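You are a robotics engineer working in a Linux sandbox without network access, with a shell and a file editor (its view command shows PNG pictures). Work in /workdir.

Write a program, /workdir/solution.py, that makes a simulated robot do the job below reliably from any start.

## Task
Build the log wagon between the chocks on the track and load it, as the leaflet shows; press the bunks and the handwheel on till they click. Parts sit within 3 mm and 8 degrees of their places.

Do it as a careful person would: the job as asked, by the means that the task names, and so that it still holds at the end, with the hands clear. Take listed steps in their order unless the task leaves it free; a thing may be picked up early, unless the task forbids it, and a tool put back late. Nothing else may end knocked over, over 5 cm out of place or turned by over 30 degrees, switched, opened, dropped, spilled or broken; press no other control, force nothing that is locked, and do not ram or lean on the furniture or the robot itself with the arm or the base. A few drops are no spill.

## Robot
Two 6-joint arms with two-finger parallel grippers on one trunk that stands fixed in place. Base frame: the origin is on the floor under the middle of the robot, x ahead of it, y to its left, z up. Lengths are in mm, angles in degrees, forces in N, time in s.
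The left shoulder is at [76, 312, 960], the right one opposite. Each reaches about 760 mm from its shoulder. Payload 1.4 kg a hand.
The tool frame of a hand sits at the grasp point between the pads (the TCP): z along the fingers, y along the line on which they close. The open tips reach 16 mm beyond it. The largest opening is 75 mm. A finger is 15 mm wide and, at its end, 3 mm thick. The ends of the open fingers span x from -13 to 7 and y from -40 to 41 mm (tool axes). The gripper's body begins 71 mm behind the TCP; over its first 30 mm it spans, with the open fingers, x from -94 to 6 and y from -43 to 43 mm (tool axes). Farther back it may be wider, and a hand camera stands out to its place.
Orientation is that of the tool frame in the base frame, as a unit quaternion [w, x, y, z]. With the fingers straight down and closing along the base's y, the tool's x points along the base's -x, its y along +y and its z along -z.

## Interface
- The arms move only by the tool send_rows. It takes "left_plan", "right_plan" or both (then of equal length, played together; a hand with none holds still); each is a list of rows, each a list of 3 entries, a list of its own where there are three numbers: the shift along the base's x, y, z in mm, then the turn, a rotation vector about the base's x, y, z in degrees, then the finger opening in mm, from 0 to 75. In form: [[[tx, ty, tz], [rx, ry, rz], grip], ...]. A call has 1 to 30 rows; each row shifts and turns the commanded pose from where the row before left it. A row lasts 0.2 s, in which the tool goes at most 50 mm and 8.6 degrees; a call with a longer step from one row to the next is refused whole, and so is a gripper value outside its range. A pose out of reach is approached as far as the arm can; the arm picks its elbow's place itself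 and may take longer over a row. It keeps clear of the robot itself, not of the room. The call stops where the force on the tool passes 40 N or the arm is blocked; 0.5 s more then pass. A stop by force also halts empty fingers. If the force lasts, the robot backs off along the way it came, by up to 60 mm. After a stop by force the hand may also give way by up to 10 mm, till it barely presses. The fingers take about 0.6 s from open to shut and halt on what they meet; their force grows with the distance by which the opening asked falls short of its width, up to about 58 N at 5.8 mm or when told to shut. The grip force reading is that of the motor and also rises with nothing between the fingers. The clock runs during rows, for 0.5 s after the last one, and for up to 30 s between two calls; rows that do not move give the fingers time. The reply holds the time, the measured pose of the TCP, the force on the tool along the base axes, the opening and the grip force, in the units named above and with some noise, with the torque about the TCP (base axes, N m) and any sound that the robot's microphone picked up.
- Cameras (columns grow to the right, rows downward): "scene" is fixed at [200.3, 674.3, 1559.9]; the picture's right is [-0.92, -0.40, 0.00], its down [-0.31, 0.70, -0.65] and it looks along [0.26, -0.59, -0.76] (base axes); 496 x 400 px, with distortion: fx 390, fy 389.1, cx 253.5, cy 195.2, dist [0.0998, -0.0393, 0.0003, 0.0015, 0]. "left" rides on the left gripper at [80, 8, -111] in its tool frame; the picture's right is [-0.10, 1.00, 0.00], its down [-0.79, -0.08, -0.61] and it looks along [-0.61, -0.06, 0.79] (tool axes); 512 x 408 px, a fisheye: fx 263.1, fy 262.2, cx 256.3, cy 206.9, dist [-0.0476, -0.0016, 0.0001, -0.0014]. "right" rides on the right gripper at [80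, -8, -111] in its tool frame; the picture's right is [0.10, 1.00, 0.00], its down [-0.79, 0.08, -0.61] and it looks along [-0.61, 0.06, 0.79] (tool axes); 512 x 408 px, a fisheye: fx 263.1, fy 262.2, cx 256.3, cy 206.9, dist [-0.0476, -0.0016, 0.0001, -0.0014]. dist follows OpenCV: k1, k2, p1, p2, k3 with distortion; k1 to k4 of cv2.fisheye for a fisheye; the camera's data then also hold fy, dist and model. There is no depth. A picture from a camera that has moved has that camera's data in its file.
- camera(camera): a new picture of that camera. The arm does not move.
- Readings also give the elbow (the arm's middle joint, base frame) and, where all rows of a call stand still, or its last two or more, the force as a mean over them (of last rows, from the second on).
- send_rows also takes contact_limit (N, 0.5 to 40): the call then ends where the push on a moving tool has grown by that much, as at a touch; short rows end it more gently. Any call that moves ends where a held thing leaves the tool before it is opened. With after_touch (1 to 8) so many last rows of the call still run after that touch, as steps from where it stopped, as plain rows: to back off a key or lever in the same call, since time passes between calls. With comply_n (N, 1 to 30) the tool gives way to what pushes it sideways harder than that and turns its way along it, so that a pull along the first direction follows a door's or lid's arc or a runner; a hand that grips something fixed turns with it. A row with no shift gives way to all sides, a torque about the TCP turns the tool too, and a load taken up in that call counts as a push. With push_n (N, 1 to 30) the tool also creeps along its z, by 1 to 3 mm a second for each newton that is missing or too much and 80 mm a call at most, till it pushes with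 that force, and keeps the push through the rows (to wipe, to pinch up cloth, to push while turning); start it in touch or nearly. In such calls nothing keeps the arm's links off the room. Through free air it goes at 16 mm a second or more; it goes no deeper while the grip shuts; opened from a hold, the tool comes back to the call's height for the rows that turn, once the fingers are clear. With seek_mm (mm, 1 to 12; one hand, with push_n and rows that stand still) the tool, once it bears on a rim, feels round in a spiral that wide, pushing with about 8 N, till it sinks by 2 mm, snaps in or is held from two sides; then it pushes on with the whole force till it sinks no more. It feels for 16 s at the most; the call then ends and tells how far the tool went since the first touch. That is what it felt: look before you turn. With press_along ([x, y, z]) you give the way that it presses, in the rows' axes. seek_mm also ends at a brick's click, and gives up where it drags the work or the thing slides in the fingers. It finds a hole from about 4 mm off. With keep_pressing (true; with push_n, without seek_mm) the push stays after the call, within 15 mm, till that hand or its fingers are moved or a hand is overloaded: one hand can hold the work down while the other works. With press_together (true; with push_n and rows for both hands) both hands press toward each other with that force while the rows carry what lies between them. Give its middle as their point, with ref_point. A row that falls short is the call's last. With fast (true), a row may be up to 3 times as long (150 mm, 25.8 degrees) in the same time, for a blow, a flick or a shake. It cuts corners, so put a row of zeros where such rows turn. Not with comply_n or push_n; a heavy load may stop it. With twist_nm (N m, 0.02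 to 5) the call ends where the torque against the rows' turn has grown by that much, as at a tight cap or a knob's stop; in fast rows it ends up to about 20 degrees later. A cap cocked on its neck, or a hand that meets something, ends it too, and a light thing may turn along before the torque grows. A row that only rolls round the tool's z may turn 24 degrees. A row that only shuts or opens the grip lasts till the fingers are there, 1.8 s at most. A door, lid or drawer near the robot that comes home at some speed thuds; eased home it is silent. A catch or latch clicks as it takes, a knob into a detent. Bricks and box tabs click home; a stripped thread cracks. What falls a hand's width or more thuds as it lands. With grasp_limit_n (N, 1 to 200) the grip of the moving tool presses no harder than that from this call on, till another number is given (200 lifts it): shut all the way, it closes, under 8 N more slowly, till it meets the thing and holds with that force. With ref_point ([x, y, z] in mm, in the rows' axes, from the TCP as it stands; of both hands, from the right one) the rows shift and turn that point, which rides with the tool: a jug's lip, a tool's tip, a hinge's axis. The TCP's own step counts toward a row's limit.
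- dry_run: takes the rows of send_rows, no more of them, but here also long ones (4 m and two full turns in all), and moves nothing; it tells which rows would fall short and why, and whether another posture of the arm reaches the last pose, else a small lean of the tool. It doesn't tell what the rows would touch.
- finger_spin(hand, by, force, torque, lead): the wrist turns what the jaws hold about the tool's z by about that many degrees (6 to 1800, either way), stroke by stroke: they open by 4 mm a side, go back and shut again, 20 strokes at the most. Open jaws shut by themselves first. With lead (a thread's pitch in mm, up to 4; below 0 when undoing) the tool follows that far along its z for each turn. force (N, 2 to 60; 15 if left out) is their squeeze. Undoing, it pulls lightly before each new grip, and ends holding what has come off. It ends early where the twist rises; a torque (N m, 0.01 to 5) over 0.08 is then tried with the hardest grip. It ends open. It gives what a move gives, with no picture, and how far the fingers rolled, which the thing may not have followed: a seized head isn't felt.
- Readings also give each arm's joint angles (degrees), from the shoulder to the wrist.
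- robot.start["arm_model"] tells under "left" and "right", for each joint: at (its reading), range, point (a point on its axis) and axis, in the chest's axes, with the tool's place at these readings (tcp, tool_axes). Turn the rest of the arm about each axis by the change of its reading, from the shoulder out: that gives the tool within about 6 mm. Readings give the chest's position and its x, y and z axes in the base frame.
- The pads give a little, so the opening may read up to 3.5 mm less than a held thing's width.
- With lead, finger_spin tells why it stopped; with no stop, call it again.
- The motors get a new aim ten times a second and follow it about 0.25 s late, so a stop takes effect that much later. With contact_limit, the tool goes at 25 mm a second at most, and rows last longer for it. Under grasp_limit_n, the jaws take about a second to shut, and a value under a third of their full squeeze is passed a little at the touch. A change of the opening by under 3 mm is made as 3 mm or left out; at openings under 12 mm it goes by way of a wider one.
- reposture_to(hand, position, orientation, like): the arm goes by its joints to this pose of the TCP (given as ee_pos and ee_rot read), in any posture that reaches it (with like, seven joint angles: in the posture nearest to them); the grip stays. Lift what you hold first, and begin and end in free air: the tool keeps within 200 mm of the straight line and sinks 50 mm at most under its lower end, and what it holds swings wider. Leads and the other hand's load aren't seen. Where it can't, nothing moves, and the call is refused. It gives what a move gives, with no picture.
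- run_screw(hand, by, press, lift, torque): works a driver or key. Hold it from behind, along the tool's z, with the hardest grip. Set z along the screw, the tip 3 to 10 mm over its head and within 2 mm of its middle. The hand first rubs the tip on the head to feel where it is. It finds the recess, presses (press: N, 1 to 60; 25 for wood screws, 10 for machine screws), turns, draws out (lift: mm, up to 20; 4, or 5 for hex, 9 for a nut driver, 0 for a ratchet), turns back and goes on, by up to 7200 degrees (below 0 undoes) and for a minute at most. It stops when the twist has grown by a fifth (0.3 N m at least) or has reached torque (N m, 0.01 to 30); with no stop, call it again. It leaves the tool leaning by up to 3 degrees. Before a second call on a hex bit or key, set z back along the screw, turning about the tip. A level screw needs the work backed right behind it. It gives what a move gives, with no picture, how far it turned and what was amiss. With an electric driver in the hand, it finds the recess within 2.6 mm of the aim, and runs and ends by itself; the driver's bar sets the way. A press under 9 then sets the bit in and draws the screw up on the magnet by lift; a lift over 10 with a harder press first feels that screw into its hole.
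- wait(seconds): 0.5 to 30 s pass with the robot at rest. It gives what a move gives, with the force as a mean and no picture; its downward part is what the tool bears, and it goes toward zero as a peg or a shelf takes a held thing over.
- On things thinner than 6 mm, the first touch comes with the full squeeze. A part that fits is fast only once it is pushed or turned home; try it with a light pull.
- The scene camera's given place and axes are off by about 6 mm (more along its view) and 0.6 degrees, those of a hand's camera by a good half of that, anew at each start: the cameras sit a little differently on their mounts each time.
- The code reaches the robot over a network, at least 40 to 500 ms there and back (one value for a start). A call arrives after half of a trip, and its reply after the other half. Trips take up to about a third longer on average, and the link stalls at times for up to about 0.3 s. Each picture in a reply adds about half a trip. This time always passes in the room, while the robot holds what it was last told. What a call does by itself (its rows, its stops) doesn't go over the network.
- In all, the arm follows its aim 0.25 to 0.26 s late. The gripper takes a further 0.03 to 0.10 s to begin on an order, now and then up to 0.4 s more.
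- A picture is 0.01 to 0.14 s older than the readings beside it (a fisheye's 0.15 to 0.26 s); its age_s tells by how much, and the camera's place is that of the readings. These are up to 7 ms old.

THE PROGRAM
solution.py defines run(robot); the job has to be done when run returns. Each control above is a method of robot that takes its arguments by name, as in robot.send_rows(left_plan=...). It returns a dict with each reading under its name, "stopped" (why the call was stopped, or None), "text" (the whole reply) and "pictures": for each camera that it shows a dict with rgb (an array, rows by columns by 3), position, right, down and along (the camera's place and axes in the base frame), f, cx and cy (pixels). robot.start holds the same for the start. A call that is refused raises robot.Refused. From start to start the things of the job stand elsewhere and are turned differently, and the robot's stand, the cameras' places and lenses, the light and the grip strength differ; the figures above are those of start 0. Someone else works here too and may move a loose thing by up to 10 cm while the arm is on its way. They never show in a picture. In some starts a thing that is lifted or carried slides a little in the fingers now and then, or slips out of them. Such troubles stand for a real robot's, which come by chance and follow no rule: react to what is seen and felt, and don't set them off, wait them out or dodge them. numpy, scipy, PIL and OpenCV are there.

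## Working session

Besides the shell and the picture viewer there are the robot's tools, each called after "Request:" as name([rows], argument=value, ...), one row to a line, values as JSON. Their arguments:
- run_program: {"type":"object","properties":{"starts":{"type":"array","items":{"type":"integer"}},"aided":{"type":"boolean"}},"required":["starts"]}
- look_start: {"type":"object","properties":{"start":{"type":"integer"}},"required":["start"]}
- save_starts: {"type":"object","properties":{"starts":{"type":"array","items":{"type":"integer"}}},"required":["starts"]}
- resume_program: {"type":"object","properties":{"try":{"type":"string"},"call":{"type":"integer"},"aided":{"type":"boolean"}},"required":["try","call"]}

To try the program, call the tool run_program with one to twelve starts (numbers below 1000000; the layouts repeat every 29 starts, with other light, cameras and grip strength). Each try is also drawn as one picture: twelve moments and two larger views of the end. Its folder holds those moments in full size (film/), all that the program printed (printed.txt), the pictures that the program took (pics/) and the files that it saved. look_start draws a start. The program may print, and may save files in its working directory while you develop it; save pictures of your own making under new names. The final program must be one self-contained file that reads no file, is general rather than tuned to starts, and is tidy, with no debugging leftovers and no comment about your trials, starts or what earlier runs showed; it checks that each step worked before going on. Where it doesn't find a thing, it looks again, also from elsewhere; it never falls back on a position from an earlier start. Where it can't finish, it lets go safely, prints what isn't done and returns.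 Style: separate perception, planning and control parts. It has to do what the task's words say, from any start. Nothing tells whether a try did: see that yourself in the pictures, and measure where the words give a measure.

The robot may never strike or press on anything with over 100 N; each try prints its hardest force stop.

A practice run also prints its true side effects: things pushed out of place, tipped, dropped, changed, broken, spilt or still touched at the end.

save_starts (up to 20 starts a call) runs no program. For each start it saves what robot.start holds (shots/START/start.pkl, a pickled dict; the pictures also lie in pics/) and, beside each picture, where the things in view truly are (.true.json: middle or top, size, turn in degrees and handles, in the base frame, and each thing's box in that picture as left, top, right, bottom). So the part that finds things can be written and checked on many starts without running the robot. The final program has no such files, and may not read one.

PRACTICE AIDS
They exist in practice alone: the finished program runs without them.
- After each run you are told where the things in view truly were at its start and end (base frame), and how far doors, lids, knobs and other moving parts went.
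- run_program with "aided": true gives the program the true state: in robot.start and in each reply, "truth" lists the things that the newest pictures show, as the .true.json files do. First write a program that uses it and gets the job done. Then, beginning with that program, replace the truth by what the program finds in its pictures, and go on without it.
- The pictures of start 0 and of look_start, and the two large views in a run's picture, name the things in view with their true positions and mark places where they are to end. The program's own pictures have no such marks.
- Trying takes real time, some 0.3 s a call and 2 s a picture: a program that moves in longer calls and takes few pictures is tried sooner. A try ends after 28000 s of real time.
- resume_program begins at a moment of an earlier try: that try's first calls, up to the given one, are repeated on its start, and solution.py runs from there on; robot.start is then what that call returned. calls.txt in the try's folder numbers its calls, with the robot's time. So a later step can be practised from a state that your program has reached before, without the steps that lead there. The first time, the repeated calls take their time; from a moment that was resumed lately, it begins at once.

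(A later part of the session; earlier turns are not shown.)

```bash
cd /workdir; cat src/42_grasps* src/50_hand* 
```

```text
# ======================================================================================================
# Planning: grasps, and the way of a part to its place
# ======================================================================================================

HOVER = 28.0
DETOUR = 5.0
TIP = np.array([1.0, 0.0, 16.0])
Site = collections.namedtuple("Site", "pose obstacles gap")
Hold = collections.namedtuple("Hold", "cost grip tool opening")
Transfer = collections.namedtuple("Transfer", "cost arm take put stage", defaults=[None])


def way_out(tool):
    """The way in which open fingers leave a part: as nearly upward as their pads allow."""
    return unit(EZ - tool[:3, 1] * tool[2, 1])


def stretch_cost(arm, tools):
    """What it costs to have the tool at each pose and a little above it; infinite out of reach."""
    low, high = (arm.solve(pose(height * EZ) @ tools) for height in (0, 18))
    spare = np.minimum(arm.spare(low), arm.spare(high))
    inward = np.maximum(low[:, 0] - 45, 0)
    return np.where((spare > -2) & (inward < 22), (np.maximum(16 - spare, 0) / 9) ** 2 + (inward / 12) ** 2, np.inf)


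class Holds:
    """All ways for one arm to hold a part at a site; their room is worked out only when it is asked for.

    The tool's poses that have been tried in vain cost more."""

    def __init__(self, arm, kind, site, ways, tried=()):
        self.arm, self.kind, self.site, self.ways = arm, kind, site, ways
        self.tools = site.pose @ kind.symmetries @ np.array([grip.pose for grip in ways])[:, None]
        self.costs = np.full(self.tools.shape[:2], np.inf)
        upright = self.tools[..., 2, 2] < -0.3
        if upright.any():
            roll = np.degrees(np.arcsin(np.abs(self.tools[upright][:, 2, 1])))
            self.costs[upright] = stretch_cost(arm, self.tools[upright]) + (roll / 22) ** 2
        for tool in tried:
            self.costs += 3 * np.exp(-(((self.tools - tool) / [0.3, 0.3, 0.3, 25]) ** 2).sum((2, 3)))
        self.least = self.costs.min(1)
        self.obstacles = site.obstacles + kind.shape.body.at(site.pose)
        self.known = {}

    def best(self, k):
        """The best hold with the k-th grip, or None."""
        if k not in self.known:
            self.known[k] = self._search(k)
        return self.known[k]

    def _search(self, k):
        order = np.argsort(self.costs[k])[:16]
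        order = order[np.isfinite(self.costs[k, order])]
        grip, found = self.ways[k], None
        if not len(order):
            return None
        for play in {self.site.gap, min(self.site.gap, 3.5), 2.0}:
            opening, tools = max(min(grip.width + 2 * play, 75), 12.5), self.tools[k, order]
            costs = self.costs[k, order] + 0.3 * (self.site.gap - play) + (play < 3)
            if found is not None and costs.min() > found.cost:
                continue
            rooms = self.arm.clearance(self.arm.solve(tools), opening, self.obstacles)
            costs += (np.maximum(2.5 - rooms, 0) / 2) ** 2
            for j in np.argsort(costs):
                if rooms[j] < 0 or found is not None and costs[j] > found.cost:
                    continue
                way = [shifted(tools[j], way_out(tools[j]) * height) for height in (7, 15, HOVER)]
                if self.arm.clearance(self.arm.solve(np.array(way)), opening, self.obstacles).min() >= 0:
                    found = Hold(costs[j], grip, tools[j], opening)
        return found


def pairings(takes, puts, fitting):
    """The least that each grip of each arm can cost at two sites, as (cost, grip's number, holds, holds)."""
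    return [(cost, k, take, put) for take in takes for put in puts if take.arm is put.arm
            for k, cost in enumerate(take.least + put.least + [grip.cost for grip in take.ways])
            if cost < np.inf and (take.ways[k].fitting or not fitting)]


def best_transfer(options, limit=np.inf):
    """The cheapest of the pairings that has room at both sites, or None."""
    best = None
    for least, k, takes, puts in sorted(options, key=lambda option: option[0]):
        if least >= limit:
            break
        if puts.best(k) and takes.best(k):
            cost = takes.ways[k].cost + takes.best(k).cost + puts.best(k).cost
            if cost < limit:
                best, limit = Transfer(cost, takes.arm, takes.best(k), puts.best(k)), cost
    return best


def stages(kind, spots, obstacles):
    """Ways to set a part down on the mat at one of the spots, clear of the obstacles."""
    sweep = {HANDWHEEL: 1, STAKE: 0, COUPLER: 360}.get(kind, 180)
    for spot, rest, yaw in itertools.product(spots, kind.rests, range(0, sweep, 30)):
        released, settled = (flat_pose(*spot, MAT_Z, yaw) @ t for t in rest)
        if obstacles.distance(apply(settled, kind.shape.skin)).min() > 14:
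            yield Rest(released, settled)


class Route:
    """Plans how a part gets from where it lies to its place: at once, or by way of the mat."""

    def __init__(self, arms, fitters, part, goal, scene, tried):
        self.arms, self.part, self.kind, self.goal, self.scene, self.tried = arms, part, part.kind, goal, scene, tried
        self.obstacles = scene.room + scene.solids(part)
        self.takes, self.puts = self.holds(arms, part.pose, 8), self.holds(fitters, goal, 4)

    def holds(self, arms, t, play):
        return [Holds(arm, self.kind, Site(t, self.obstacles, play), self.kind.grips, self.tried) for arm in arms]

    def stages(self, topple):
        found = stages(self.kind, self.scene.free_spots(self.part), self.scene.solids(self.part))
        return [stage for stage in found if topple or np.array_equal(*stage)]

    def direct(self, limit=np.inf):
        return best_transfer(pairings(self.takes, self.puts, True), limit)

    def staged(self, limit=np.inf):
        """The first transfer of the best way by the mat, with the cost of both."""
        options, best = [], None
        for stage in self.stages(False) if limit > 0 and self.can_take() else ():
            holds = self.holds(self.arms, stage.settled, 6)
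            legs = pairings(self.takes, holds, False), pairings(holds, self.puts, True)
            if all(legs):
                options.append(([min(option[0] for option in leg) for leg in legs], legs, stage))
        for least, legs, stage in sorted(options, key=lambda option: sum(option[0]))[:24]:
            first = sum(least) < limit and best_transfer(legs[0], limit - least[1])
            second = first and best_transfer(legs[1], limit - first.cost)
            if second:
                best = first._replace(cost=first.cost + second.cost, stage=stage)
                limit = best.cost - 0.5
        return best

    def can_take(self):
        return any(takes.best(k) for takes in self.takes for k in np.argsort(takes.least))

    def nearer(self):
        """A transfer to the mat that leaves the part more upright, or else just in the open."""
        options = []
        for stage in self.stages(True) if self.can_take() else ():
            leg = pairings(self.takes, self.holds(self.arms, stage.released, 3), False)
            if leg:
                options.append((min(option[0] for option in leg) + 12 * (1 - stage.settled[2, 2]), leg, stage))
        for _, leg, stage in sorted(options, key=lambda option: option[0])[:40]:
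            first = best_transfer(leg)
            if first:
                return first._replace(stage=stage)
        return None


def plan_release(arm, part, width, t, obstacles, tried=()):
    """How an arm can have the part that it holds at a pose and let go of it there, or None."""
    return Holds(arm, part.kind, Site(t, obstacles, 4), [Grip(inverse(part.own), width, 0.0, True)], tried).best(0)


def plan_touch(arm, point, obstacles):
    """The tool's pose in which the shut fingertips stand on a point, as upright as can be; or None."""
    bearing = np.degrees(np.arctan2(*(point - arm.base)[1::-1]))
    angles = np.array(list(itertools.product(range(-90, 91, 15), range(-20, 51, 10), range(-30, 31, 15))))
    rots = [about(EZ, bearing + yaw) @ about(EY, -lean) @ about(EX, roll) @ DOWN for yaw, lean, roll in angles]
    tools = np.array([pose(point - rot @ TIP + 5.5 * abs(rot[2, 0]) * EZ, rot) for rot in rots])
    costs = stretch_cost(arm, tools) + ((angles / (90, 25, 20)) ** 2).sum(1)
    for k in np.argsort(costs)[:120]:
        way = arm.solve(np.array([shifted(tools[k], height * EZ) for height in (4, 12, HOVER)]))
        if costs[k] < np.inf and arm.clearance(way, 0, obstacles).min() > 2:
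            return tools[k]
    return None
# ======================================================================================================
# Control: driving one arm
# ======================================================================================================

class Trouble(Exception):
    """A step did not work."""


class Link:
    """The robot, with its latest readings."""

    def __init__(self, robot):
        self.robot, self.reading = robot, robot.start

    def call(self, name, **arguments):
        try:
            reply = getattr(self.robot, name)(**arguments)
        except self.robot.Refused as refusal:
            raise Trouble(f"{name} was refused: {refusal}") from refusal
        if "left_ee_pos" in reply:
            self.reading = reply
        return reply


class Hand:
    """Moves an arm to true poses.

    A joint follows its motor with some play, and the motor trails its aim by its friction, so each joint
    is led by both. The aims are kept with a slow offset in them; a quicker one fades as the arm moves."""

    PLAY = np.array([0.15, 0.055, 0.0, 0.0, 0.11, 0.06])
    TRAIL = np.array([0.08, 0.28, 0.13, 0.58, 0.6, 0.58])

    def __init__(self, link, side):
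        self.link, self.side = link, side
        self.arm = Arm(link.reading, side)
        self.kinematics, self.calibration = self.arm.kinematics, self.arm.calibration
        self.aim, self.wander, self.last_joints = self.motors, np.zeros(6), self.motors
        self.asked_opening = min(self.opening, 75.0)
        self.held, self.carrier = None, None
        picture = link.reading["pictures"][side]
        self.lens, self.mount_known = Lens(picture), False
        self.nominal_mount = self.calibration.mount = inverse(self.read) @ View(picture, self.lens, self.opening).pose

    @property
    def motors(self):
        return self.kinematics.solve(read_pose(self.link.reading, self.side))

    @property
    def joints(self):
        motors = self.motors
        self.last_joints = np.clip(self.last_joints, motors - self.PLAY, motors + self.PLAY)
        return self.last_joints

    @property
    def read(self):
        return self.kinematics.forward(self.joints)

    @property
    def tool(self):
        return self.calibration.tool(self.read)

    pose = tool

    @property
    def solids(self):
        return self.arm.solids(self.posture, self.opening)

    @property
    def load(self):
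        return None if self.held is None else apply(self.held.own, self.held.kind.shape.skin)

    @property
    def posture(self):
        return self.arm.solve(self.tool)

    @property
    def opening(self):
        return self.link.reading[self.side + "_opening"]

    @property
    def force(self):
        return np.array(self.link.reading[self.side + "_wrist_force"])

    def joints_for(self, tool):
        return self.kinematics.solve(self.calibration.reading_for(tool))

    def rows(self, aims):
        """Rows that take the commanded pose through these joint angles."""
        poses, rows = self.kinematics.forward(np.array([self.aim, *aims])), []
        for a, b in zip(poses, poses[1:]):
            count = int((np.array(gap(a, b)) / (45, 8.2)).max()) + 1
            step = difference(b, a) / count
            rows += [[step[:3].tolist(), np.degrees(step[3:]).tolist(), self.asked_opening]] * count
        return rows

    def send(self, rows, **options):
        return self.link.call("send_rows", **{self.side + "_plan": rows}, **options)

    def move(self, rows):
        reply = self.send(rows)
        if reply["stopped"] or "out of reach" in reply["text"]:
            self.forget_aim()
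            raise Trouble(f"the {self.side} arm was stopped: {reply['stopped'] or 'out of reach'}")

    def still(self, count=1):
        return [[[0.0] * 3, [0.0] * 3, self.asked_opening]] * count

    def forget_aim(self):
        self.aim, self.wander = self.motors, np.zeros(6)

    def follow(self, path, learn=True):
        """Leads the joints through a list of angles."""
        path, before, first_motors, slack = np.array(path), self.joints, self.motors, self.PLAY + self.TRAIL
        lead, aims = np.clip(self.aim + self.wander - before, -slack, slack), []
        for q, step in zip(path, np.diff(path, axis=0, prepend=before[None])):
            share = np.clip(np.abs(step) / (0.3 * slack), 0, 1)
            lead = share * np.sign(step) * slack + (1 - share) * lead
            aims.append(q + lead)
        points = self.kinematics.forward(np.array([self.aim + self.wander, *aims]))[:, :3, 3]
        length = np.linalg.norm(np.diff(points, axis=0), axis=1).sum()
        self.wander = self.wander * np.exp(-length / 9)
        low, high = self.kinematics.limits.T
        low = np.maximum(low + 0.5, [-999, -999, self.kinematics.straight + 3, -999, -999, -999])
        aims = np.clip(aims - self.wander, low, high - 0.5)
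        rows = self.rows(aims) + self.still()
        for first in range(0, len(rows), 30):
            self.move(rows[first:first + 30])
        self.aim = aims[-1]
        for q in path:
            self.last_joints = np.where(np.abs(q - path[-1]) > 1.5 * slack, q, self.last_joints)
        if learn:
            self._learn_aim(first_motors, lead, length)

    def _learn_aim(self, before, lead, length):
        """A motor that has moved tells where its aim lies; one that stuck, that it lies near."""
        now, believed = self.motors, self.aim + self.wander
        slid = (np.abs(now - before) > 0.04) & ((length < 30) | (np.abs(lead) > 0.8 * self.TRAIL))
        way = np.sign(now - before if length < 30 else lead)
        surprise = np.where(slid, now + way * self.TRAIL, np.clip(believed, now - self.TRAIL, now + self.TRAIL)) - believed
        size = gap(self.kinematics.forward(believed + surprise), self.kinematics.forward(believed))[0]
        lasting = max(np.interp(length, (20, 150), (0.15, 0.6)), np.interp(size, (2, 6), (0.15, 0.8)))
        self.aim = self.aim + lasting * surprise
        self.wander = self.wander + (1 - lasting) * np.array([0.6, 0.3, 0.6, 0.1, 0, 0]) * surprise

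    def swing(self, route):
        """Goes through true postures by the joints."""
        q = self.posture
        error = self.joints - q
        final = self.joints_for(self.arm.forward(route[-1])) - route[-1]
        path = []
        for goal in route:
            count = int(np.abs(goal - q).max() / 6) + 1
            while np.abs(goal - q).max() > 0.01:
                leg = np.linspace(q, goal, count + 1)
                poses = self.kinematics.forward(leg)
                if (np.array([gap(a, b) for a, b in zip(poses, poses[1:])]) < (32, 6.2)).all():
                    path += list(leg[1:])
                    break
                count += 1 + count // 5
            q = goal
        if len(path) > 1:
            path.insert(-1, 0.7 * path[-1] + 0.3 * path[-2])
        if path:
            self.follow(np.array(path) + np.linspace(error, final, len(path) + 1)[1:])

    def line(self, tool, step=12.0, learn=True):
        """Goes straight to a true pose."""
        first, last = self.read, self.calibration.reading_for(tool)
        length, angle = gap(last, first)
        count = int(max(length / step, angle / 4)) + 1
        poses = [nudged(first, difference(last, first) * (k + 1) / count) for k in range(count)]
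        self.follow(self.kinematics.solve(np.array(poses)), learn)

    def shift(self, step):
        """Shifts the commanded pose, with no lead."""
        self.move([[np.array(step).tolist(), [0.0] * 3, self.asked_opening]] + self.still())
        self.aim = self.kinematics.solve(shifted(self.kinematics.forward(self.aim), step))

    def press(self, force, **options):
        """Presses straight down; tells whether something clicked."""
        reply = self.send(self.still(3 if "seek_mm" in options else 12), push_n=force, press_along=[0, 0, -1], **options)
        self.forget_aim()
        return any(sound in reply["text"].partition("heard:")[2].partition("\n")[0] for sound in ("snap", "click"))

    def steer(self, aside):
        """A small step of the command that takes a point of the tool towards a level shift."""
        out = (self.tool[:3, 3] - self.arm.base) * [1, 1, 0]
        sweep = np.radians(np.cross(self.kinematics.axes[0], out))
        swing = aside @ unit(sweep)
        idle = np.sign(swing) * self.PLAY[0] - (self.motors - self.joints)[0]
        return 0.45 * aside / max(np.linalg.norm(aside) / 2.5, 1) + 0.6 * idle * sweep * (abs(swing) > 0.35)

    def glide(self, point, goal, pace=1.0, push=4.0):
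        """Comes down steadily until a point of the tool is at the goal's height, steering it to the goal.

        Gives the height left, if the hand is held up though it is led lower by push."""
        led = height = (apply(self.tool, point) - goal)[2]
        while height > 0.3 and height - led < push:
            step = min(pace, height + 0.3)
            self.shift(self.steer((goal - apply(self.tool, point)) * [1, 1, 0]) - step * EZ)
            height = (apply(self.tool, point) - goal)[2]
            led = min(led - step + 0.08, height)
        return height

    def set_opening(self, opening, force=None):
        self.asked_opening = float(np.clip(opening, 0, 75))
        self.send(self.still(2), **({"grasp_limit_n": force} if force else {}))
        return self.opening
```

```bash
cd /workdir; cat src/62_place* src/70_job* dev/dbg.py dev/mk.sh /tmp/main.py; cat /tmp/t4.py; cat dev/off.py
```

```text
# ======================================================================================================
# Control: putting a part in its place
# ======================================================================================================

class Fitting:
    """Puts the part that a hand holds in a place, while the other hand watches."""

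    OFFSETS = ((0, 0), (0, 0), (0.9, 0), (-0.9, 0), (0, 0.9), (0, -0.9))

    def __init__(self, worker, hand, place):
        self.worker, self.scene, self.hand, self.place = worker, worker.scene, hand, place
        self.part, self.helper, self.eyes = hand.held, worker.other(hand), [hand]
        self.depth, self.hold = place.kind.depth, None

    def run(self):
        self.bring()
        for offset in self.OFFSETS:
            self.align(np.r_[offset, 0])
            if self.enter(np.r_[offset, 0]):
                break
            self.hand.line(self.tool_at(self.depth + 16), 4, learn=False)
        else:
            raise Trouble(f"the {self.place.name} does not go in")
        self.worker.let_go(self.hand, self.hold.opening, self.place.below.part)
        self.worker.see(self.eyes, {self.part: RESTING} | self.bearers())

    def tool_at(self, height):
        return self.place.over(height) @ inverse(self.part.own)

    def bearers(self):
        """The parts under the place, with how far each may have moved."""
        return {thing: SEATED for thing in self.scene.things
                if self.place.below.part.rides_on(thing) and thing.kind not in LANDMARKS}

    def see(self):
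        self.worker.see(self.eyes, {self.part: IN_HAND} | self.bearers())

    def bring(self):
        """Carries the part to above its place, and brings the other camera to where it sees the work."""
        hand, part, goal = self.hand, self.part, self.place.over()
        self.hold = plan_release(hand.arm, part, hand.opening + 1.5, goal, self.scene.room + self.scene.solids(part))
        if self.hold is None:
            raise Trouble(f"the {self.place.name} can't be put in with this grip")
        part.own = inverse(self.hold.tool) @ goal
        self.worker.go(hand, hand.arm.solve(self.tool_at(self.place.entry)))
        working = union(hand.arm.solids(hand.arm.solve(self.tool_at(height)), hand.opening + 16)
                        for height in (0, self.place.entry + 12))
        point = self.place.over(self.depth + 8)[:3, 3]
        own_sight = unit(point - apply(self.hold.tool, hand.arm.mount[:3, 3]))
        if self.worker.face(self.helper, point, 190, 35, range(-60, 61, 20), working + part.solids,
                            screens=working + self.scene.solids(part).near(point, 200), across=own_sight):
            self.eyes.append(self.helper)
        self.see()

    def align(self, offset):
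        """Brings the part to just above where it enters, by what the cameras see."""
        hand = self.hand
        for attempt in range(4):
            if attempt or self.place.entry > self.depth + 20:
                hand.line(self.tool_at(self.depth + 17), 4)
            hand.line(self.tool_at(self.depth + 8), 2.5)
            self.see()
            for height in (4.5, 1.5):
                goal = shifted(self.place.over(self.depth + height), offset)
                hand.glide(self.part.own[:3, 3], goal[:3, 3])
            if np.linalg.norm((self.part.pose - goal)[:2, 3]) < 0.8 and gap(self.part.pose, goal)[1] < 1.5:
                break

    def lower(self, height, offset):
        """Lets the part down to a height, or till it is held up; gives the height at which it shows."""
        self.hand.glide(self.part.own[:3, 3], self.place.over(height)[:3, 3] + offset, 0.9, 3)
        self.see()
        return self.place.miss(self.part)[0][2]

    def enter(self, offset):
        """Lets the part down into its place; tells whether it went in."""
        if self.lower(self.depth - 4, offset) > self.depth - 2:
            return False
        return self.lower(0, np.zeros(3)) < 0.5 * self.depth


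class Pressing(Fitting):
    """Puts in a part that has to be pressed till it clicks."""

    def enter(self, offset):
        self.lower(self.depth - 4, offset)
        if np.linalg.norm(self.place.miss(self.part)[0][:2]) > 2.5:
            return False
        return self.press()

    def press(self):
        return self.hand.press(25, seek_mm=3) or self.hand.press(30)


class SteadiedPressing(Pressing):
    """Presses a part on beyond the wheels, while the other hand keeps the wagon from tipping."""

    def press(self):
        helper, point = self.helper, apply(self.place.below.part.pose, (-22, 0, DECK_Z))
        watching = helper.posture
        self.worker.touch(helper, point)
        try:
            helper.press(25, keep_pressing=True)
            return super().press()
        finally:
            helper.line(shifted(helper.tool, HOVER * EZ), 6, learn=False)
            self.worker.go(helper, watching)
FITTINGS = {BUNK: Pressing, HANDWHEEL: SteadiedPressing}


class Job(Searcher):
    """Fills the wagon's places one after the other."""

    def loose(self, kind):
        return [thing for thing in self.scene.of(kind) if not any(place.part is thing for place in self.places)]

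    def plan(self, place):
        """The part to move next for a place, and how."""
        arms = [hand.arm for hand in self.hands]
        fitters = [self.right.arm] if place.kind is HANDWHEEL else arms
        routes = [Route(arms, fitters, part, place.over(), self.scene, self.tried) for part in self.loose(place.kind)]
        best, limit = None, np.inf
        for route in routes:
            transfer = route.direct(limit)
            if transfer:
                best, limit = (route.part, transfer), transfer.cost
        limit -= DETOUR
        for route in routes:
            transfer = route.staged(limit)
            if transfer:
                best, limit = (route.part, transfer), transfer.cost - 2
        for route in routes if best is None else ():
            transfer = route.nearer()
            if transfer:
                return route.part, transfer
        return best

    def step(self, place):
        part, transfer = self.plan(place)
        hand = self.left if transfer.arm is self.left.arm else self.right
        self.park(self.other(hand))
        self.take(hand, part, transfer.take)
        if transfer.stage:
            self.set_down(hand, transfer.stage)
        else:
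            FITTINGS.get(place.kind, Fitting)(self, hand, place).run()
            place.part = part
# ---- development harness ----
import pickle, time, os, re, traceback
np.set_printoptions(precision=2, suppress=True, linewidth=200)
cv2.setNumThreads(1)
class DBG:
    n=0; f=None; truth={}; t0=time.process_time(); shot=0; robot=None
def say(*a):
    if DBG.f is None: DBG.f=open('log.txt','w')
    print('[%d %.0fs]'%(DBG.n,time.process_time()-DBG.t0),*a,file=DBG.f,flush=True)
_call=Link.call
def call(self,name,**a):
    DBG.n+=1
    r=_call(self,name,**a)
    if r.get('truth'): DBG.last_truth=r['truth']
    for t in r.get('truth',[]): DBG.truth[(t['name'],tuple(t['centre']))]=t
    txt=r['text']; extra=[l for l in txt.split('\n') if not re.match(r'(time_s|left_|right_|chest|$)',l)]
    if name!='camera' and (r.get('stopped') or len(extra)>DBG.__dict__.get('quiet',1)): say('   >>',name,{k:v for k,v in a.items() if 'plan' not in k},r.get('stopped'),' / '.join(extra)[:400])
    return r
Link.call=call
def dd(a,b):
    d=difference(a,b); d[3:]=np.degrees(d[3:]); return d
def overlay(v,things,scene,centre,name,half=80,sc=3):
    u=np.round(v.project(centre)).astype(int); u=np.clip(u,half-20,[511-half+20,407-half+20])
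    im=cv2.warpAffine(v.rgb[:,:,::-1],np.array([[-sc,0,sc*(u[0]+half)],[0,-sc,sc*(u[1]+half)]],float),(2*half*sc,2*half*sc),flags=cv2.INTER_CUBIC)
    im=(255*(im/255.)**0.7).astype(np.uint8)
    for t,col in zip(things,[(0,0,255),(255,255,0),(0,255,255),(255,0,255)]*3):
        for q in (u+half-visible_lines(t.kind.shape,t.pose,v,scene.screens(t))[1])*sc: cv2.circle(im,tuple(np.round(q*16).astype(int)),14,col,-1,cv2.LINE_AA,4)
    cv2.putText(im,name,(5,18),0,0.55,(0,255,255),2); os.makedirs('o',exist_ok=True); cv2.imwrite('o/'+name+'.jpg',im,[1,88])
_look=Worker.look
def look(self,hands,spreads=None):
    before={t:t.pose for t in spreads or {}}; own={t:t.own for t in before}; tools=[h.tool for h in hands]
    missing=_look(self,hands,spreads); views=list(self.scene.views)[-len(hands):]
    for k,(h,v,t) in enumerate(zip(hands,views,tools)):
        name='%03d'%v.n
        say('  look',name,h.side,'share %.2f'%v.share,'innov',dd(h.tool,t),'doubt %.2f'%v.doubt(h.tool[:3,3]))
        if spreads: overlay(v,list(spreads),self.scene,list(spreads)[0].centre,name)
        if DBG.__dict__.get('keep',True):
            os.makedirs('w',exist_ok=True)
            pickle.dump(dict(rgb=v.rgb,side=h.side,pose=v.pose,cov=v.covariance,share=v.share,mount=v.mount,opening=v.fingers.opening,screens=(v.screens.poses,v.screens.halves,v.screens.round),things=[(t.kind.name,t.pose,t is h.held) for t in self.scene.things]),open('w/'+name+'.pkl','wb'))
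    for t in before:
        f=self.fits.get(t)
        say('     ',t.kind.name,'MISSING' if t in missing else ' '.join('%.2f/%d'%e for e in f.each),'own moved',dd(t.own,own[t]),'at',t.pose[:3,3])
    return missing
Worker.look=look
class _P(pickle.Pickler):
    def persistent_id(s,o):
        if isinstance(o,Kind): return ('kind',o.name)
        if isinstance(o,type) and globals().get(o.__name__) is o: return ('class',o.__name__)
        if o is DBG.robot: return ('robot','')
class _U(pickle.Unpickler):
    def persistent_load(s,p):
        if p[0]=='kind': return [k for k in globals().values() if isinstance(k,Kind) and k.name==p[1]][0]
        return globals()[p[1]] if p[0]=='class' else DBG.robot
def checkpoint(w,name):
    views=w.scene.views; w.scene.views=collections.deque(maxlen=views.maxlen); reading=w.link.reading; w.link.reading={k:v for k,v in reading.items() if k!='pictures'}
    with open('cp_%s.pkl'%name,'wb') as f: _P(f).dump((w,DBG.n,DBG.truth))
    w.scene.views=views; w.link.reading=reading; say('== checkpoint',name,'call',DBG.n)
def restore(robot,path):
    DBG.robot=robot; w,DBG.n,DBG.truth=_U(open(path,'rb')).load(); return w
def save_lens(robot):
    if 'left' in robot.start.get('pictures',{}): pickle.dump(robot.start['pictures'],open('lens.pkl','wb'))

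_restore=restore
def restore(robot,path):
    w=_restore(robot,path)
    for h in w.hands:
        if not hasattr(h,'wander'): h.wander=np.zeros(6); h.last_joints=h.motors
    return w
_plan=Job.plan
def plan(self,place):
    t0=time.process_time(); r=_plan(self,place)
    if r is None: say('PLAN',place.name,'NONE','%.1fs'%(time.process_time()-t0)); return r
    part,tr=r; say('PLAN',place.name,part.centre,tr.arm.side,'cost %.1f'%tr.cost,'take',tr.take.tool[:3,2],'%.0f'%tr.take.opening,'put',tr.put.tool[:3,2],'%.0f'%tr.put.opening,'stage',tr.stage and tr.stage.settled[:3,3],'%.1fs'%(time.process_time()-t0)); return r
Job.plan=plan
def traced(cls,name,show):
    f=getattr(cls,name)
    def g(self,*a,**k):
        r=f(self,*a,**k); say('  ',name,*show(self,r,*a)); return r
    setattr(cls,name,g)
def _miss(f): m=f.place.miss(f.part); return m[0],'%.1f'%m[1]
traced(Fitting,'align',lambda s,r,*a:_miss(s)); traced(Fitting,'lower',lambda s,r,*a:(a[0],*_miss(s),s.hand.force))
traced(Fitting,'run',lambda s,r,*a:('RESULT',s.place.name,*_miss(s)))
traced(Hand,'press',lambda s,r,*a:(s.side,a,r,s.force)); traced(Worker,'take',lambda s,r,*a:('opening',a[0].opening))
Builder=Job
_refine=refine
def refine(kind,t,views,others):
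    t0=time.process_time(); f=_refine(kind,t,views,others)
    if f.support>LOOKS[kind].least-0.15: say('     refine',kind.name,apply(f.pose,kind.centre),'s%.2f p%.2f'%(f.support,paint_score(kind,f.pose,views)),'up %.2f'%f.pose[2,2],len(views),'%.1fs'%(time.process_time()-t0))
    return f
_find=find
def find(kind,views,low,high,count,others,hints=()):
    r=_find(kind,views,low,high,count,others,hints); say('FIND',kind.name,count,len(views),'views ->',[apply(t,kind.centre) for t in r[0]],len(r[1]))
    if getattr(DBG,'keepfind',True) and DBG.f is not None:
        os.makedirs('f',exist_ok=True); pickle.dump(dict(kind=kind.name,views=[getattr(v,'n',None) for v in views],low=low,high=high,count=count,others=(others.poses,others.halves,others.round),hints=hints,found=r[0]),open('f/%03d_%s.pkl'%(DBG.n,kind.name.replace(' ','')),'wb'))
    return r
_snap=Worker.snap
def snap(self,hand):
    v=_snap(self,hand); v.n=DBG.n; return v
Worker.snap=snap
#!/bin/bash
cd /workdir; python - "$@" <<'P'
import glob,sys
parts=[open(f).read().strip('\n') for f in sorted(glob.glob('src/*.py'))+sys.argv[1:]]
open('solution.py','w').write('\n\n\n'.join(parts)+'\n')
P
python -m py_compile solution.py && wc -l solution.py
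def run(robot):
    DBG.robot=robot; save_lens(robot); w=Job(robot)
    try: w.survey()
    except Exception: say(traceback.format_exc())
    for t in w.scene.things: say('THING',t.kind.name,t.centre,'yaw %.0f'%yaw_of(t.pose),t.pose[2,:3])
    pickle.dump(DBG.truth,open('truth.pkl','wb')); checkpoint(w,'survey')
exec(open('/workdir/dev/data.py').read())
d,kind,V,others=load_find('runs/033_start13/f/055_wheelset.pkl')
c=np.array([392,-69,764.]); near=best_views(V,c,5)
C=likely_poses(kind,V,np.array(d['low'],float),np.array(d['high'],float),others,12)
for t in C:
    f=refine(kind,t,best_views(V,t[:3,3]),others); print(t[:3,3],t[:3,1],'%.2f'%paint_score(kind,t,V),'->',f.pose[:3,3],f.pose[:3,1],'%.2f %.2f'%(f.support,paint_score(kind,f.pose,V)))
for s in(-11,11):
    t=pose(c,about(EZ,51)@about(EX,s)); f=refine(kind,t,near,others); print(paint_score(kind,t,V),f.pose[:3,3],f.pose[:3,1],f.support,paint_score(kind,f.pose,V),[evidence(V,apply(f.pose,m[0]),m[1])[0] for m in LOOKS[kind].marks])
exec(open('/workdir/dev/data.py').read())
exec(open('/workdir/dev/dbg.py').read())
def say(*a): print(*a)
```

```bash
cd /workdir; cat src/30_arm* src/40_paths*
```

```text
# ======================================================================================================
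# The arms' geometry, and how their true poses differ from their readings
# ======================================================================================================

JOINTS = [0, 1, 3, 4, 5, 6]


def read_pose(reading, side):
    w, x, y, z = reading[side + "_ee_rot"]
    return pose(reading[side + "_ee_pos"], Rotation.from_quat([x, y, z, w]).as_matrix())


class Kinematics:
    """Six joints: one upright, three parallel, and two that cross in the wrist."""

    def __init__(self, start, side):
        model = start["arm_model"][side]
        chest = pose(start["chest position"], np.array(start["chest axes"]).T)
        self.rest = np.array(model["at"])[JOINTS]
        self.limits = np.array(model["range"])[JOINTS]
        self.points = apply(chest, np.array(model["point"])[JOINTS])
        self.axes = unit(np.array(model["axis"])[JOINTS] @ chest[:3, :3].T)
        self.tool = chest @ pose(model["tcp"], np.array(model["tool_axes"]).T)
        self.tool[:3, :3] = Rotation.from_matrix(self.tool[:3, :3]).as_matrix()
        self.wrist = self.points[5] + self.axes[5] * ((self.points[4] - self.points[5]) @ self.axes[5])
        self.plane = np.cross(self.axes[0], self.axes[1]) + 1j * self.axes[0]
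        self.links = np.diff(self.points[1:4] @ self.plane)
        self.straight = self.rest[2] + np.degrees(np.angle(self.links[0] / self.links[1]))

    def chain(self, q):
        """Tool poses, and the joints' points and axes, for an array of joint angles."""
        q = np.radians(np.asarray(q, float) - self.rest)
        t = np.broadcast_to(np.eye(4), q.shape[:-1] + (4, 4))
        points, axes = [], []
        for k in range(6):
            points.append(t[..., :3, :3] @ self.points[k] + t[..., :3, 3])
            axes.append(t[..., :3, :3] @ self.axes[k])
            step = np.zeros(t.shape) + np.eye(4)
            step[..., :3, :3] = turns(self.axes[k], q[..., k])
            step[..., :3, 3] = self.points[k] - step[..., :3, :3] @ self.points[k]
            t = t @ step
        return t @ self.tool, np.stack(points, -2), np.stack(axes, -2)

    def forward(self, q):
        return self.chain(q)[0]

    def solve(self, t):
        """Joint angles, elbow up, for an array of tool poses; the elbow is straight where one is too far."""
        def angle(axis, a, b):
            return np.arctan2(np.cross(a, b) @ axis, (a * b).sum(-1) - (a @ axis) * (b @ axis))

        up, normal, bend, roll = self.axes[[0, 1, 4, 5]]
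        move = np.asarray(t) @ inverse(self.tool)
        wrist = move[..., :3, :3] @ self.wrist + move[..., :3, 3] - self.points[0]
        swing = angle(up, self.wrist - self.points[0], wrist)
        back = turns(up, -swing)
        wrist, rot = (back @ wrist[..., None])[..., 0] + self.points[0], back @ move[..., :3, :3]
        rest = angle(bend, normal, roll)
        flex = np.sign(rest) * np.arccos(np.clip(rot @ roll @ normal, -1, 1)) - rest
        pitch = angle(normal, turns(bend, flex) @ roll, rot @ roll)
        twist = angle(roll, bend, turns(bend, -flex) @ turns(normal, -pitch) @ rot @ bend)
        target = (wrist - turns(normal, pitch) @ (self.wrist - self.points[3]) - self.points[1]) @ self.plane
        a, b = self.links
        cosine = (np.abs(target) ** 2 - abs(a) ** 2 - abs(b) ** 2) / (2 * abs(a * b))
        elbow = np.angle(a / b) + np.arccos(np.clip(cosine, -1, 1))
        shoulder = np.angle(target / (a + b * np.exp(1j * elbow)))
        change = np.stack([swing, shoulder, elbow, pitch - shoulder - elbow, flex, twist], -1)
        middle = self.limits.mean(1)
        return middle + wrapped(self.rest + np.degrees(change) - middle)

    def spare(self, q):
        """Degrees left to the nearest joint limit; a nearly straight elbow counts as one."""
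        low = np.maximum(self.limits[:, 0], [-180, -180, self.straight + 10, -180, 20, -180])
        high = np.minimum(self.limits[:, 1], [180, 180, 180, 180, 160, 180])
        return np.minimum(q - low, high - q).min(-1)


class Calibration:
    """Learns, picture by picture, where an arm's camera truly is when the motors give a reading.

    The state holds the joints' offsets, their sag under gravity, the offset of the mat's coordinates,
    an error of the camera's mount, and a remainder that holds only near the present posture."""

    MASSES = (1.5, 1.0, 0.5, 0.4, 0.7)
    REMAINDER = np.r_[[1.0] * 3, np.radians([0.3] * 3)]
    ORIGIN = slice(12, 15)

    def __init__(self, kinematics):
        self.kinematics, self.mount, self.posture = kinematics, np.eye(4), None
        self.state = np.r_[np.zeros(6), 0, 0.03, 0.08, 0.4, 0.6, 0, np.zeros(15)]
        spread = np.r_[0.5, 0.6, 0.45, 2.5, 2.2, 2.6, 0.01, 0.05, 0.07, 0.35, 0.9, 0.6, 20, 20, 2,
                       [0.5] * 3, np.radians([0.5] * 3), self.REMAINDER]
        self.covariance = np.diag(spread ** 2)

    def _gravity(self, tool, points, axes):
        centres = [*(points[1:4] + points[2:5]) / 2, points[5], apply(tool, (-45, 0, -90))]
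        return np.array([sum(axes[j] @ np.cross(centres[k] - points[j], -9.81e-3 * self.MASSES[k] * EZ)
                             for k in range(max(j - 1, 0), 5)) for j in range(6)])

    def _near(self, q):
        return 1.0 if self.posture is None else np.exp(-(np.linalg.norm(q - self.posture) / 45) ** 2)

    def _predict(self, read):
        """The camera's pose at a reading of the tool's pose, and its derivative by the state."""
        q = self.kinematics.solve(read)
        plain = self.kinematics.chain(q)
        load = self._gravity(*plain)
        tool, points, axes = self.kinematics.chain(q + self.state[:6] + self.state[6:12] * load)
        camera = tool @ inverse(plain[0]) @ read @ self.mount @ nudged(np.eye(4), self.state[15:21])
        joints = np.radians(np.c_[np.cross(axes, camera[:3, 3] - points), axes].T)
        jacobian = np.c_[joints, joints * load, np.eye(6, 3), np.kron(np.eye(2), camera[:3, :3]), np.eye(6)]
        return nudged(shifted(camera, self.state[self.ORIGIN]), self._near(q) * self.state[21:]), jacobian

    def share_origin(self, other):
        """Takes over what the other arm has learnt of the mat's coordinates."""
        k = self.ORIGIN
        self.state[k], self.covariance[k, k] = other.state[k], other.covariance[k, k] + np.eye(3)

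    def tool(self, read):
        return self._predict(read)[0] @ inverse(self.mount)

    def reading_for(self, tool):
        read = tool
        for _ in range(3):
            read = read @ inverse(self.tool(read)) @ tool
        return read

    def expect(self, read):
        """The camera's pose at this reading, with its covariance."""
        q = self.kinematics.solve(read)
        kept = 0.95 * self._near(q)
        self.state[21:] *= kept / 0.95
        self.covariance[21:] *= kept
        self.covariance[:, 21:] *= kept
        self.covariance[21:, 21:] += np.diag((1 - kept ** 2) * self.REMAINDER ** 2)
        self.posture = q
        camera, jacobian = self._predict(read)
        return camera, jacobian @ self.covariance @ jacobian.T

    def learn(self, read, camera, covariance):
        """Takes in the camera's pose and its covariance, as they are once a picture has been fitted."""
        state, spread = self.state.copy(), self.covariance
        for _ in range(3):
            expected, jacobian = self._predict(read)
            before = jacobian @ spread @ jacobian.T
            gain = spread @ jacobian.T @ np.linalg.inv(before)
            self.state = state + gain @ (difference(camera, expected) + jacobian @ (self.state - state))
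        values, vectors = np.linalg.eigh(before - covariance)
        self.covariance = spread - gain @ (vectors * np.maximum(values, 0)) @ vectors.T @ gain.T
# ======================================================================================================
# Planning: room for the arm
# ======================================================================================================

DOWN = np.diag([-1.0, 1.0, -1.0])
PARKED = np.array([-28.0, 5, 104, 60, 90, 0])
PLINTH = box((-200, 166), both_ways(440), (0, 908))


def finger_spheres():
    """Rows of (x, distance from the pad's plane, z, radius, margin) that fill a finger."""
    rows, z = [], Fingers.Z[-1] - 1.2
    while z > Fingers.Z[0]:
        radius = np.interp(z, Fingers.Z, Fingers.THICK) / 2
        front, back = Fingers.FRONT - radius, np.interp(z, Fingers.Z, Fingers.BACK) + radius
        margin = np.interp(z, (-40, 8), (2.5, 0.5))
        rows += [(x, radius, z, radius, margin) for x in np.linspace(back, front, int((front - back) / radius / 2) + 2)]
        z -= 1.7 * radius
    return np.array(rows)


FINGER_SPHERES = finger_spheres()


class Arm:
    """An arm as the planner sees it: true joint angles, in the mat's coordinates."""

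    def __init__(self, start, side):
        self.side = side
        self.kinematics = Kinematics(start, side)
        self.calibration = Calibration(self.kinematics)

    @property
    def origin(self):
        return self.calibration.state[Calibration.ORIGIN]

    @property
    def mount(self):
        return self.calibration.mount

    @property
    def base(self):
        return self.kinematics.points[0] + self.origin

    def solve(self, tools):
        return self.kinematics.solve(pose(-self.origin) @ tools)

    def forward(self, q):
        return pose(self.origin) @ self.kinematics.forward(q)

    def spare(self, q):
        return self.kinematics.spare(q - self.calibration.state[:6] * [0, 0, 0, 1, 1, 1])

    def spheres(self, q, opening):
        """Spheres that fill the arm at an array of postures: centres, radii, and the margins they want."""
        tool, points, axes = self.kinematics.chain(q)
        fingers = [FINGER_SPHERES * [1, side, 1, 1, 1] + [0, side * opening / 2, 0, 0, 0] for side in SIDES]
        lens = self.mount[:3, 3]
        body = [(x, y, -80, 13, 2) for x in np.linspace(-82, -6, 4) for y in np.linspace(-34, 34, 5)]
        body += [(-44, 0, z, 33, 4) for z in (-110, -135, -160)] + [(-80, 0, -102, 20, 3)]
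        body += [(*p, 6, 3) for p in np.linspace((-5, 0, -125), lens - 12 * self.mount[:3, 2], 7)[:-1]]
        body += [(*lens - 12 * self.mount[:3, 2], 17, 2)]
        hand = np.concatenate([*fingers, body])
        centres = hand[:, :3] @ tool[..., :3, :3].swapaxes(-1, -2) + tool[..., None, :3, 3]
        links = [points[..., a, :] + share * (points[..., a + 1, :] - points[..., a, :])
                 for a in (1, 2) for share in np.linspace(0.2, 1, 5)]
        links += [points[..., 4, :], points[..., 4, :] - 30 * axes[..., 4, :]]
        return (np.concatenate([centres, np.stack(links, -2)], -2) + self.origin,
                np.r_[hand[:, 3], [44] * 10, 36, 36], np.r_[hand[:, 4], [8] * 12])

    def solids(self, q, opening):
        """The arm as an obstacle for the other one."""
        tool, points, axes = self.kinematics.chain(q)
        hand = union([Fingers(opening).body, box((-95, 8), both_ways(max(opening / 2 + 26, 47)), (-95, -60)),
                      cylinder((-44, 0, -90), (-44, 0, -200), 34),
                      box((-20, 104), self.mount[1, 3] + np.array([-16, 16]), (-138, -100))])
        links = [cylinder(points[k] - 40 * unit(points[k + 1] - points[k]),
                          points[k + 1] + 40 * unit(points[k + 1] - points[k]), 45) for k in (1, 2)]
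        links.append(cylinder(points[4] + 30 * axes[4], points[4] - 70 * axes[4], 36))
        return (hand.at(tool) + union(links)).at(pose(self.origin))

    def own_room(self, q):
        """Room between the hand and the robot's plinth and upper arm, which the robot judges by its readings."""
        tool, points, axes = self.kinematics.chain(q - self.calibration.state[:6])
        hand = np.array([(-44, 0, -110, 37), (-44, 0, -160, 37), (-80, 0, -102, 23), (0, 0, -20, 45), (0, 0, -70, 40),
                         (*self.mount[:3, 3] - 12 * self.mount[:3, 2], 19)])
        centres = hand[:, :3] @ tool[:, :3, :3].swapaxes(1, 2) + tool[:, None, :3, 3]
        centres = np.concatenate([centres, points[:, 3:5], (points[:, 4] - 30 * axes[:, 4])[:, None]], 1)
        shoulder, link = points[:, 1:2], points[:, 2:3] - points[:, 1:2]
        along = np.clip(((centres - shoulder) * link).sum(2) / (link * link).sum(2), -0.2, 1)
        to_link = np.linalg.norm(centres - shoulder - along[..., None] * link, axis=2) - 58
        to_plinth = PLINTH.distance(centres.reshape(-1, 3)).reshape(len(q), -1)
        return (np.minimum(to_link, to_plinth) - np.r_[hand[:, 3], 52, 44, 44]).min(1)

    def clearance(self, q, opening, obstacles, load=None):
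        """Room (mm) beyond the margins, for each of a list of postures; load is points in the tool's axes."""
        centres, radii, margins = self.spheres(q, opening)
        need = radii + margins
        room = self.own_room(q)
        room[room >= 0] = 30.0
        if load is not None:
            tools = self.forward(q)
            centres = np.concatenate([centres, load @ tools[:, :3, :3].swapaxes(1, 2) + tools[:, None, :3, 3]], 1)
            need = np.r_[need, np.zeros(len(load))]
        low, high = centres.min(0), centres.max(0)
        for group in np.array_split(np.argsort(need), 4):
            a, b = low[group].min(0), high[group].max(0)
            near = obstacles.near((a + b) / 2, np.linalg.norm(b - a) / 2 + need[group].max() + 30)
            distance = near.distance(centres[:, group].reshape(-1, 3)).reshape(len(q), -1)
            room = np.minimum(room, (distance - need[group]).min(1))
        return room


def plan_path(arm, start, goal, opening, obstacles, load=None):
    """Postures that lead from start to goal with room to spare, or None."""
    ends, sway = np.array([start, goal]), np.array([1, 1, 0.7, 0.5, 0.5, 0.4])
    end_room = arm.clearance(ends, opening, obstacles, load)
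    end_tools = arm.forward(ends)

    def roomy(q):
        away = np.linalg.norm(arm.forward(q)[:, None, :3, 3] - end_tools[:, :3, 3], axis=2)
        need = np.minimum((np.minimum(end_room, 0.5 * end_room) - 0.5 + 0.15 * away).min(1), 14)
        return arm.clearance(q, opening, obstacles, load) >= need

    def free(a, b):
        q = np.linspace(a, b, int(np.abs((b - a) * sway).max() / 1.5) + 2)
        return all(roomy(part).all() for part in (q[::5], q))

    if free(start, goal):
        return [goal]
    lifts = np.pad([(-4, -2, 4), (-9, 0, 4), (-16, 5, 4), (-25, 16, 0), (-38, 32, 0), (-55, 50, 0)], ((0, 0), (1, 2)))
    nodes = np.concatenate([*ends[:, None] + lifts, *(arm.solve(pose(height * EZ) @ end_tools) for height in (25, 60, 120))])
    scatter = np.random.default_rng(0).normal(size=(160, 6)) * np.linspace(4, 22, 160)[:, None] / sway
    for vias in nodes, np.concatenate([nodes, np.resize(np.r_[ends, ends, nodes[4:8]], scatter.shape) + scatter]):
        vias = vias[(arm.spare(vias) > -3) & (vias[:, 2] < 150)]
        route = shortest_route(np.concatenate([ends, vias[roomy(vias)] if len(vias) else vias]), sway, free)
        if route is not None:
            return route
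    return None


def shortest_route(nodes, scale, free):
    """The nodes after the first on the shortest free way to the second, or None; legs are judged only when needed."""
    lengths = np.linalg.norm((nodes[:, None] - nodes) * scale, axis=2) + 3
    judged = {}
    for _ in range(300):
        before = csgraph.dijkstra(lengths, indices=1, return_predecessors=True)[1]
        if before[0] < 0:
            break
        route = [0]
        while route[-1] != 1:
            route.append(before[route[-1]])
        for a, b in zip(route, route[1:]):
            if (a, b) not in judged:
                judged[a, b] = judged[b, a] = free(nodes[a], nodes[b])
            if not judged[a, b]:
                lengths[a, b] = lengths[b, a] = 0
                break
        else:
            return list(nodes[route[1:]])
    return None


def plan_view(arm, target, opening, obstacles, distance, elevation, azimuths=(0,), screens=None, across=None):
    """A posture from which the camera sees the target from about one of those ways; azimuth 0 is from the shoulder.

    Nothing of the screens may stand in between, and a line of sight across the given one is preferred."""
    bearing = np.degrees(np.arctan2(*(target - arm.base)[1::-1]))
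    tools, costs = [], []
    asides = sorted({azimuth + aside for azimuth in azimuths for aside in (0, -20, 20, -40, 40)})
    for far, lower, aside in itertools.product((1.0, 1.2, 1.5, 1.9), (0, 10, 20, 32, -10), asides):
        heading = about(EZ, bearing + aside)
        sight = heading @ about(EY, elevation - lower) @ EX
        eye = target - far * distance * sight
        cost = 6 * (far - 1) + (lower / 16) ** 2 + (np.abs(aside - np.array(azimuths)).min() / 35) ** 2
        if screens is not None:
            cost += 12 * screens.hides(target + 9 * np.r_[np.eye(3), -np.eye(3)[:2]], eye).mean()
        if across is not None:
            cost += 5 * (sight @ across) ** 2
        for off in (12, 22, 32):
            rot = heading @ about(EY, elevation - lower - off - np.degrees(np.arcsin(arm.mount[2, 2]))) @ DOWN
            tools.append(pose(eye - rot @ arm.mount[:3, 3], rot))
            costs.append(cost + ((off - 22) / 16) ** 2)
    q = arm.solve(np.array(tools))
    order = np.argsort(costs)
    order = order[(arm.spare(q[order]) > 8) & (q[order, 2] < 140)]
    for batch in np.array_split(order, len(order) // 12 + 1) if len(order) else ():
        roomy = batch[arm.clearance(q[batch], opening, obstacles) > 12]
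        if len(roomy):
            return q[roomy[0]]
    return None
```

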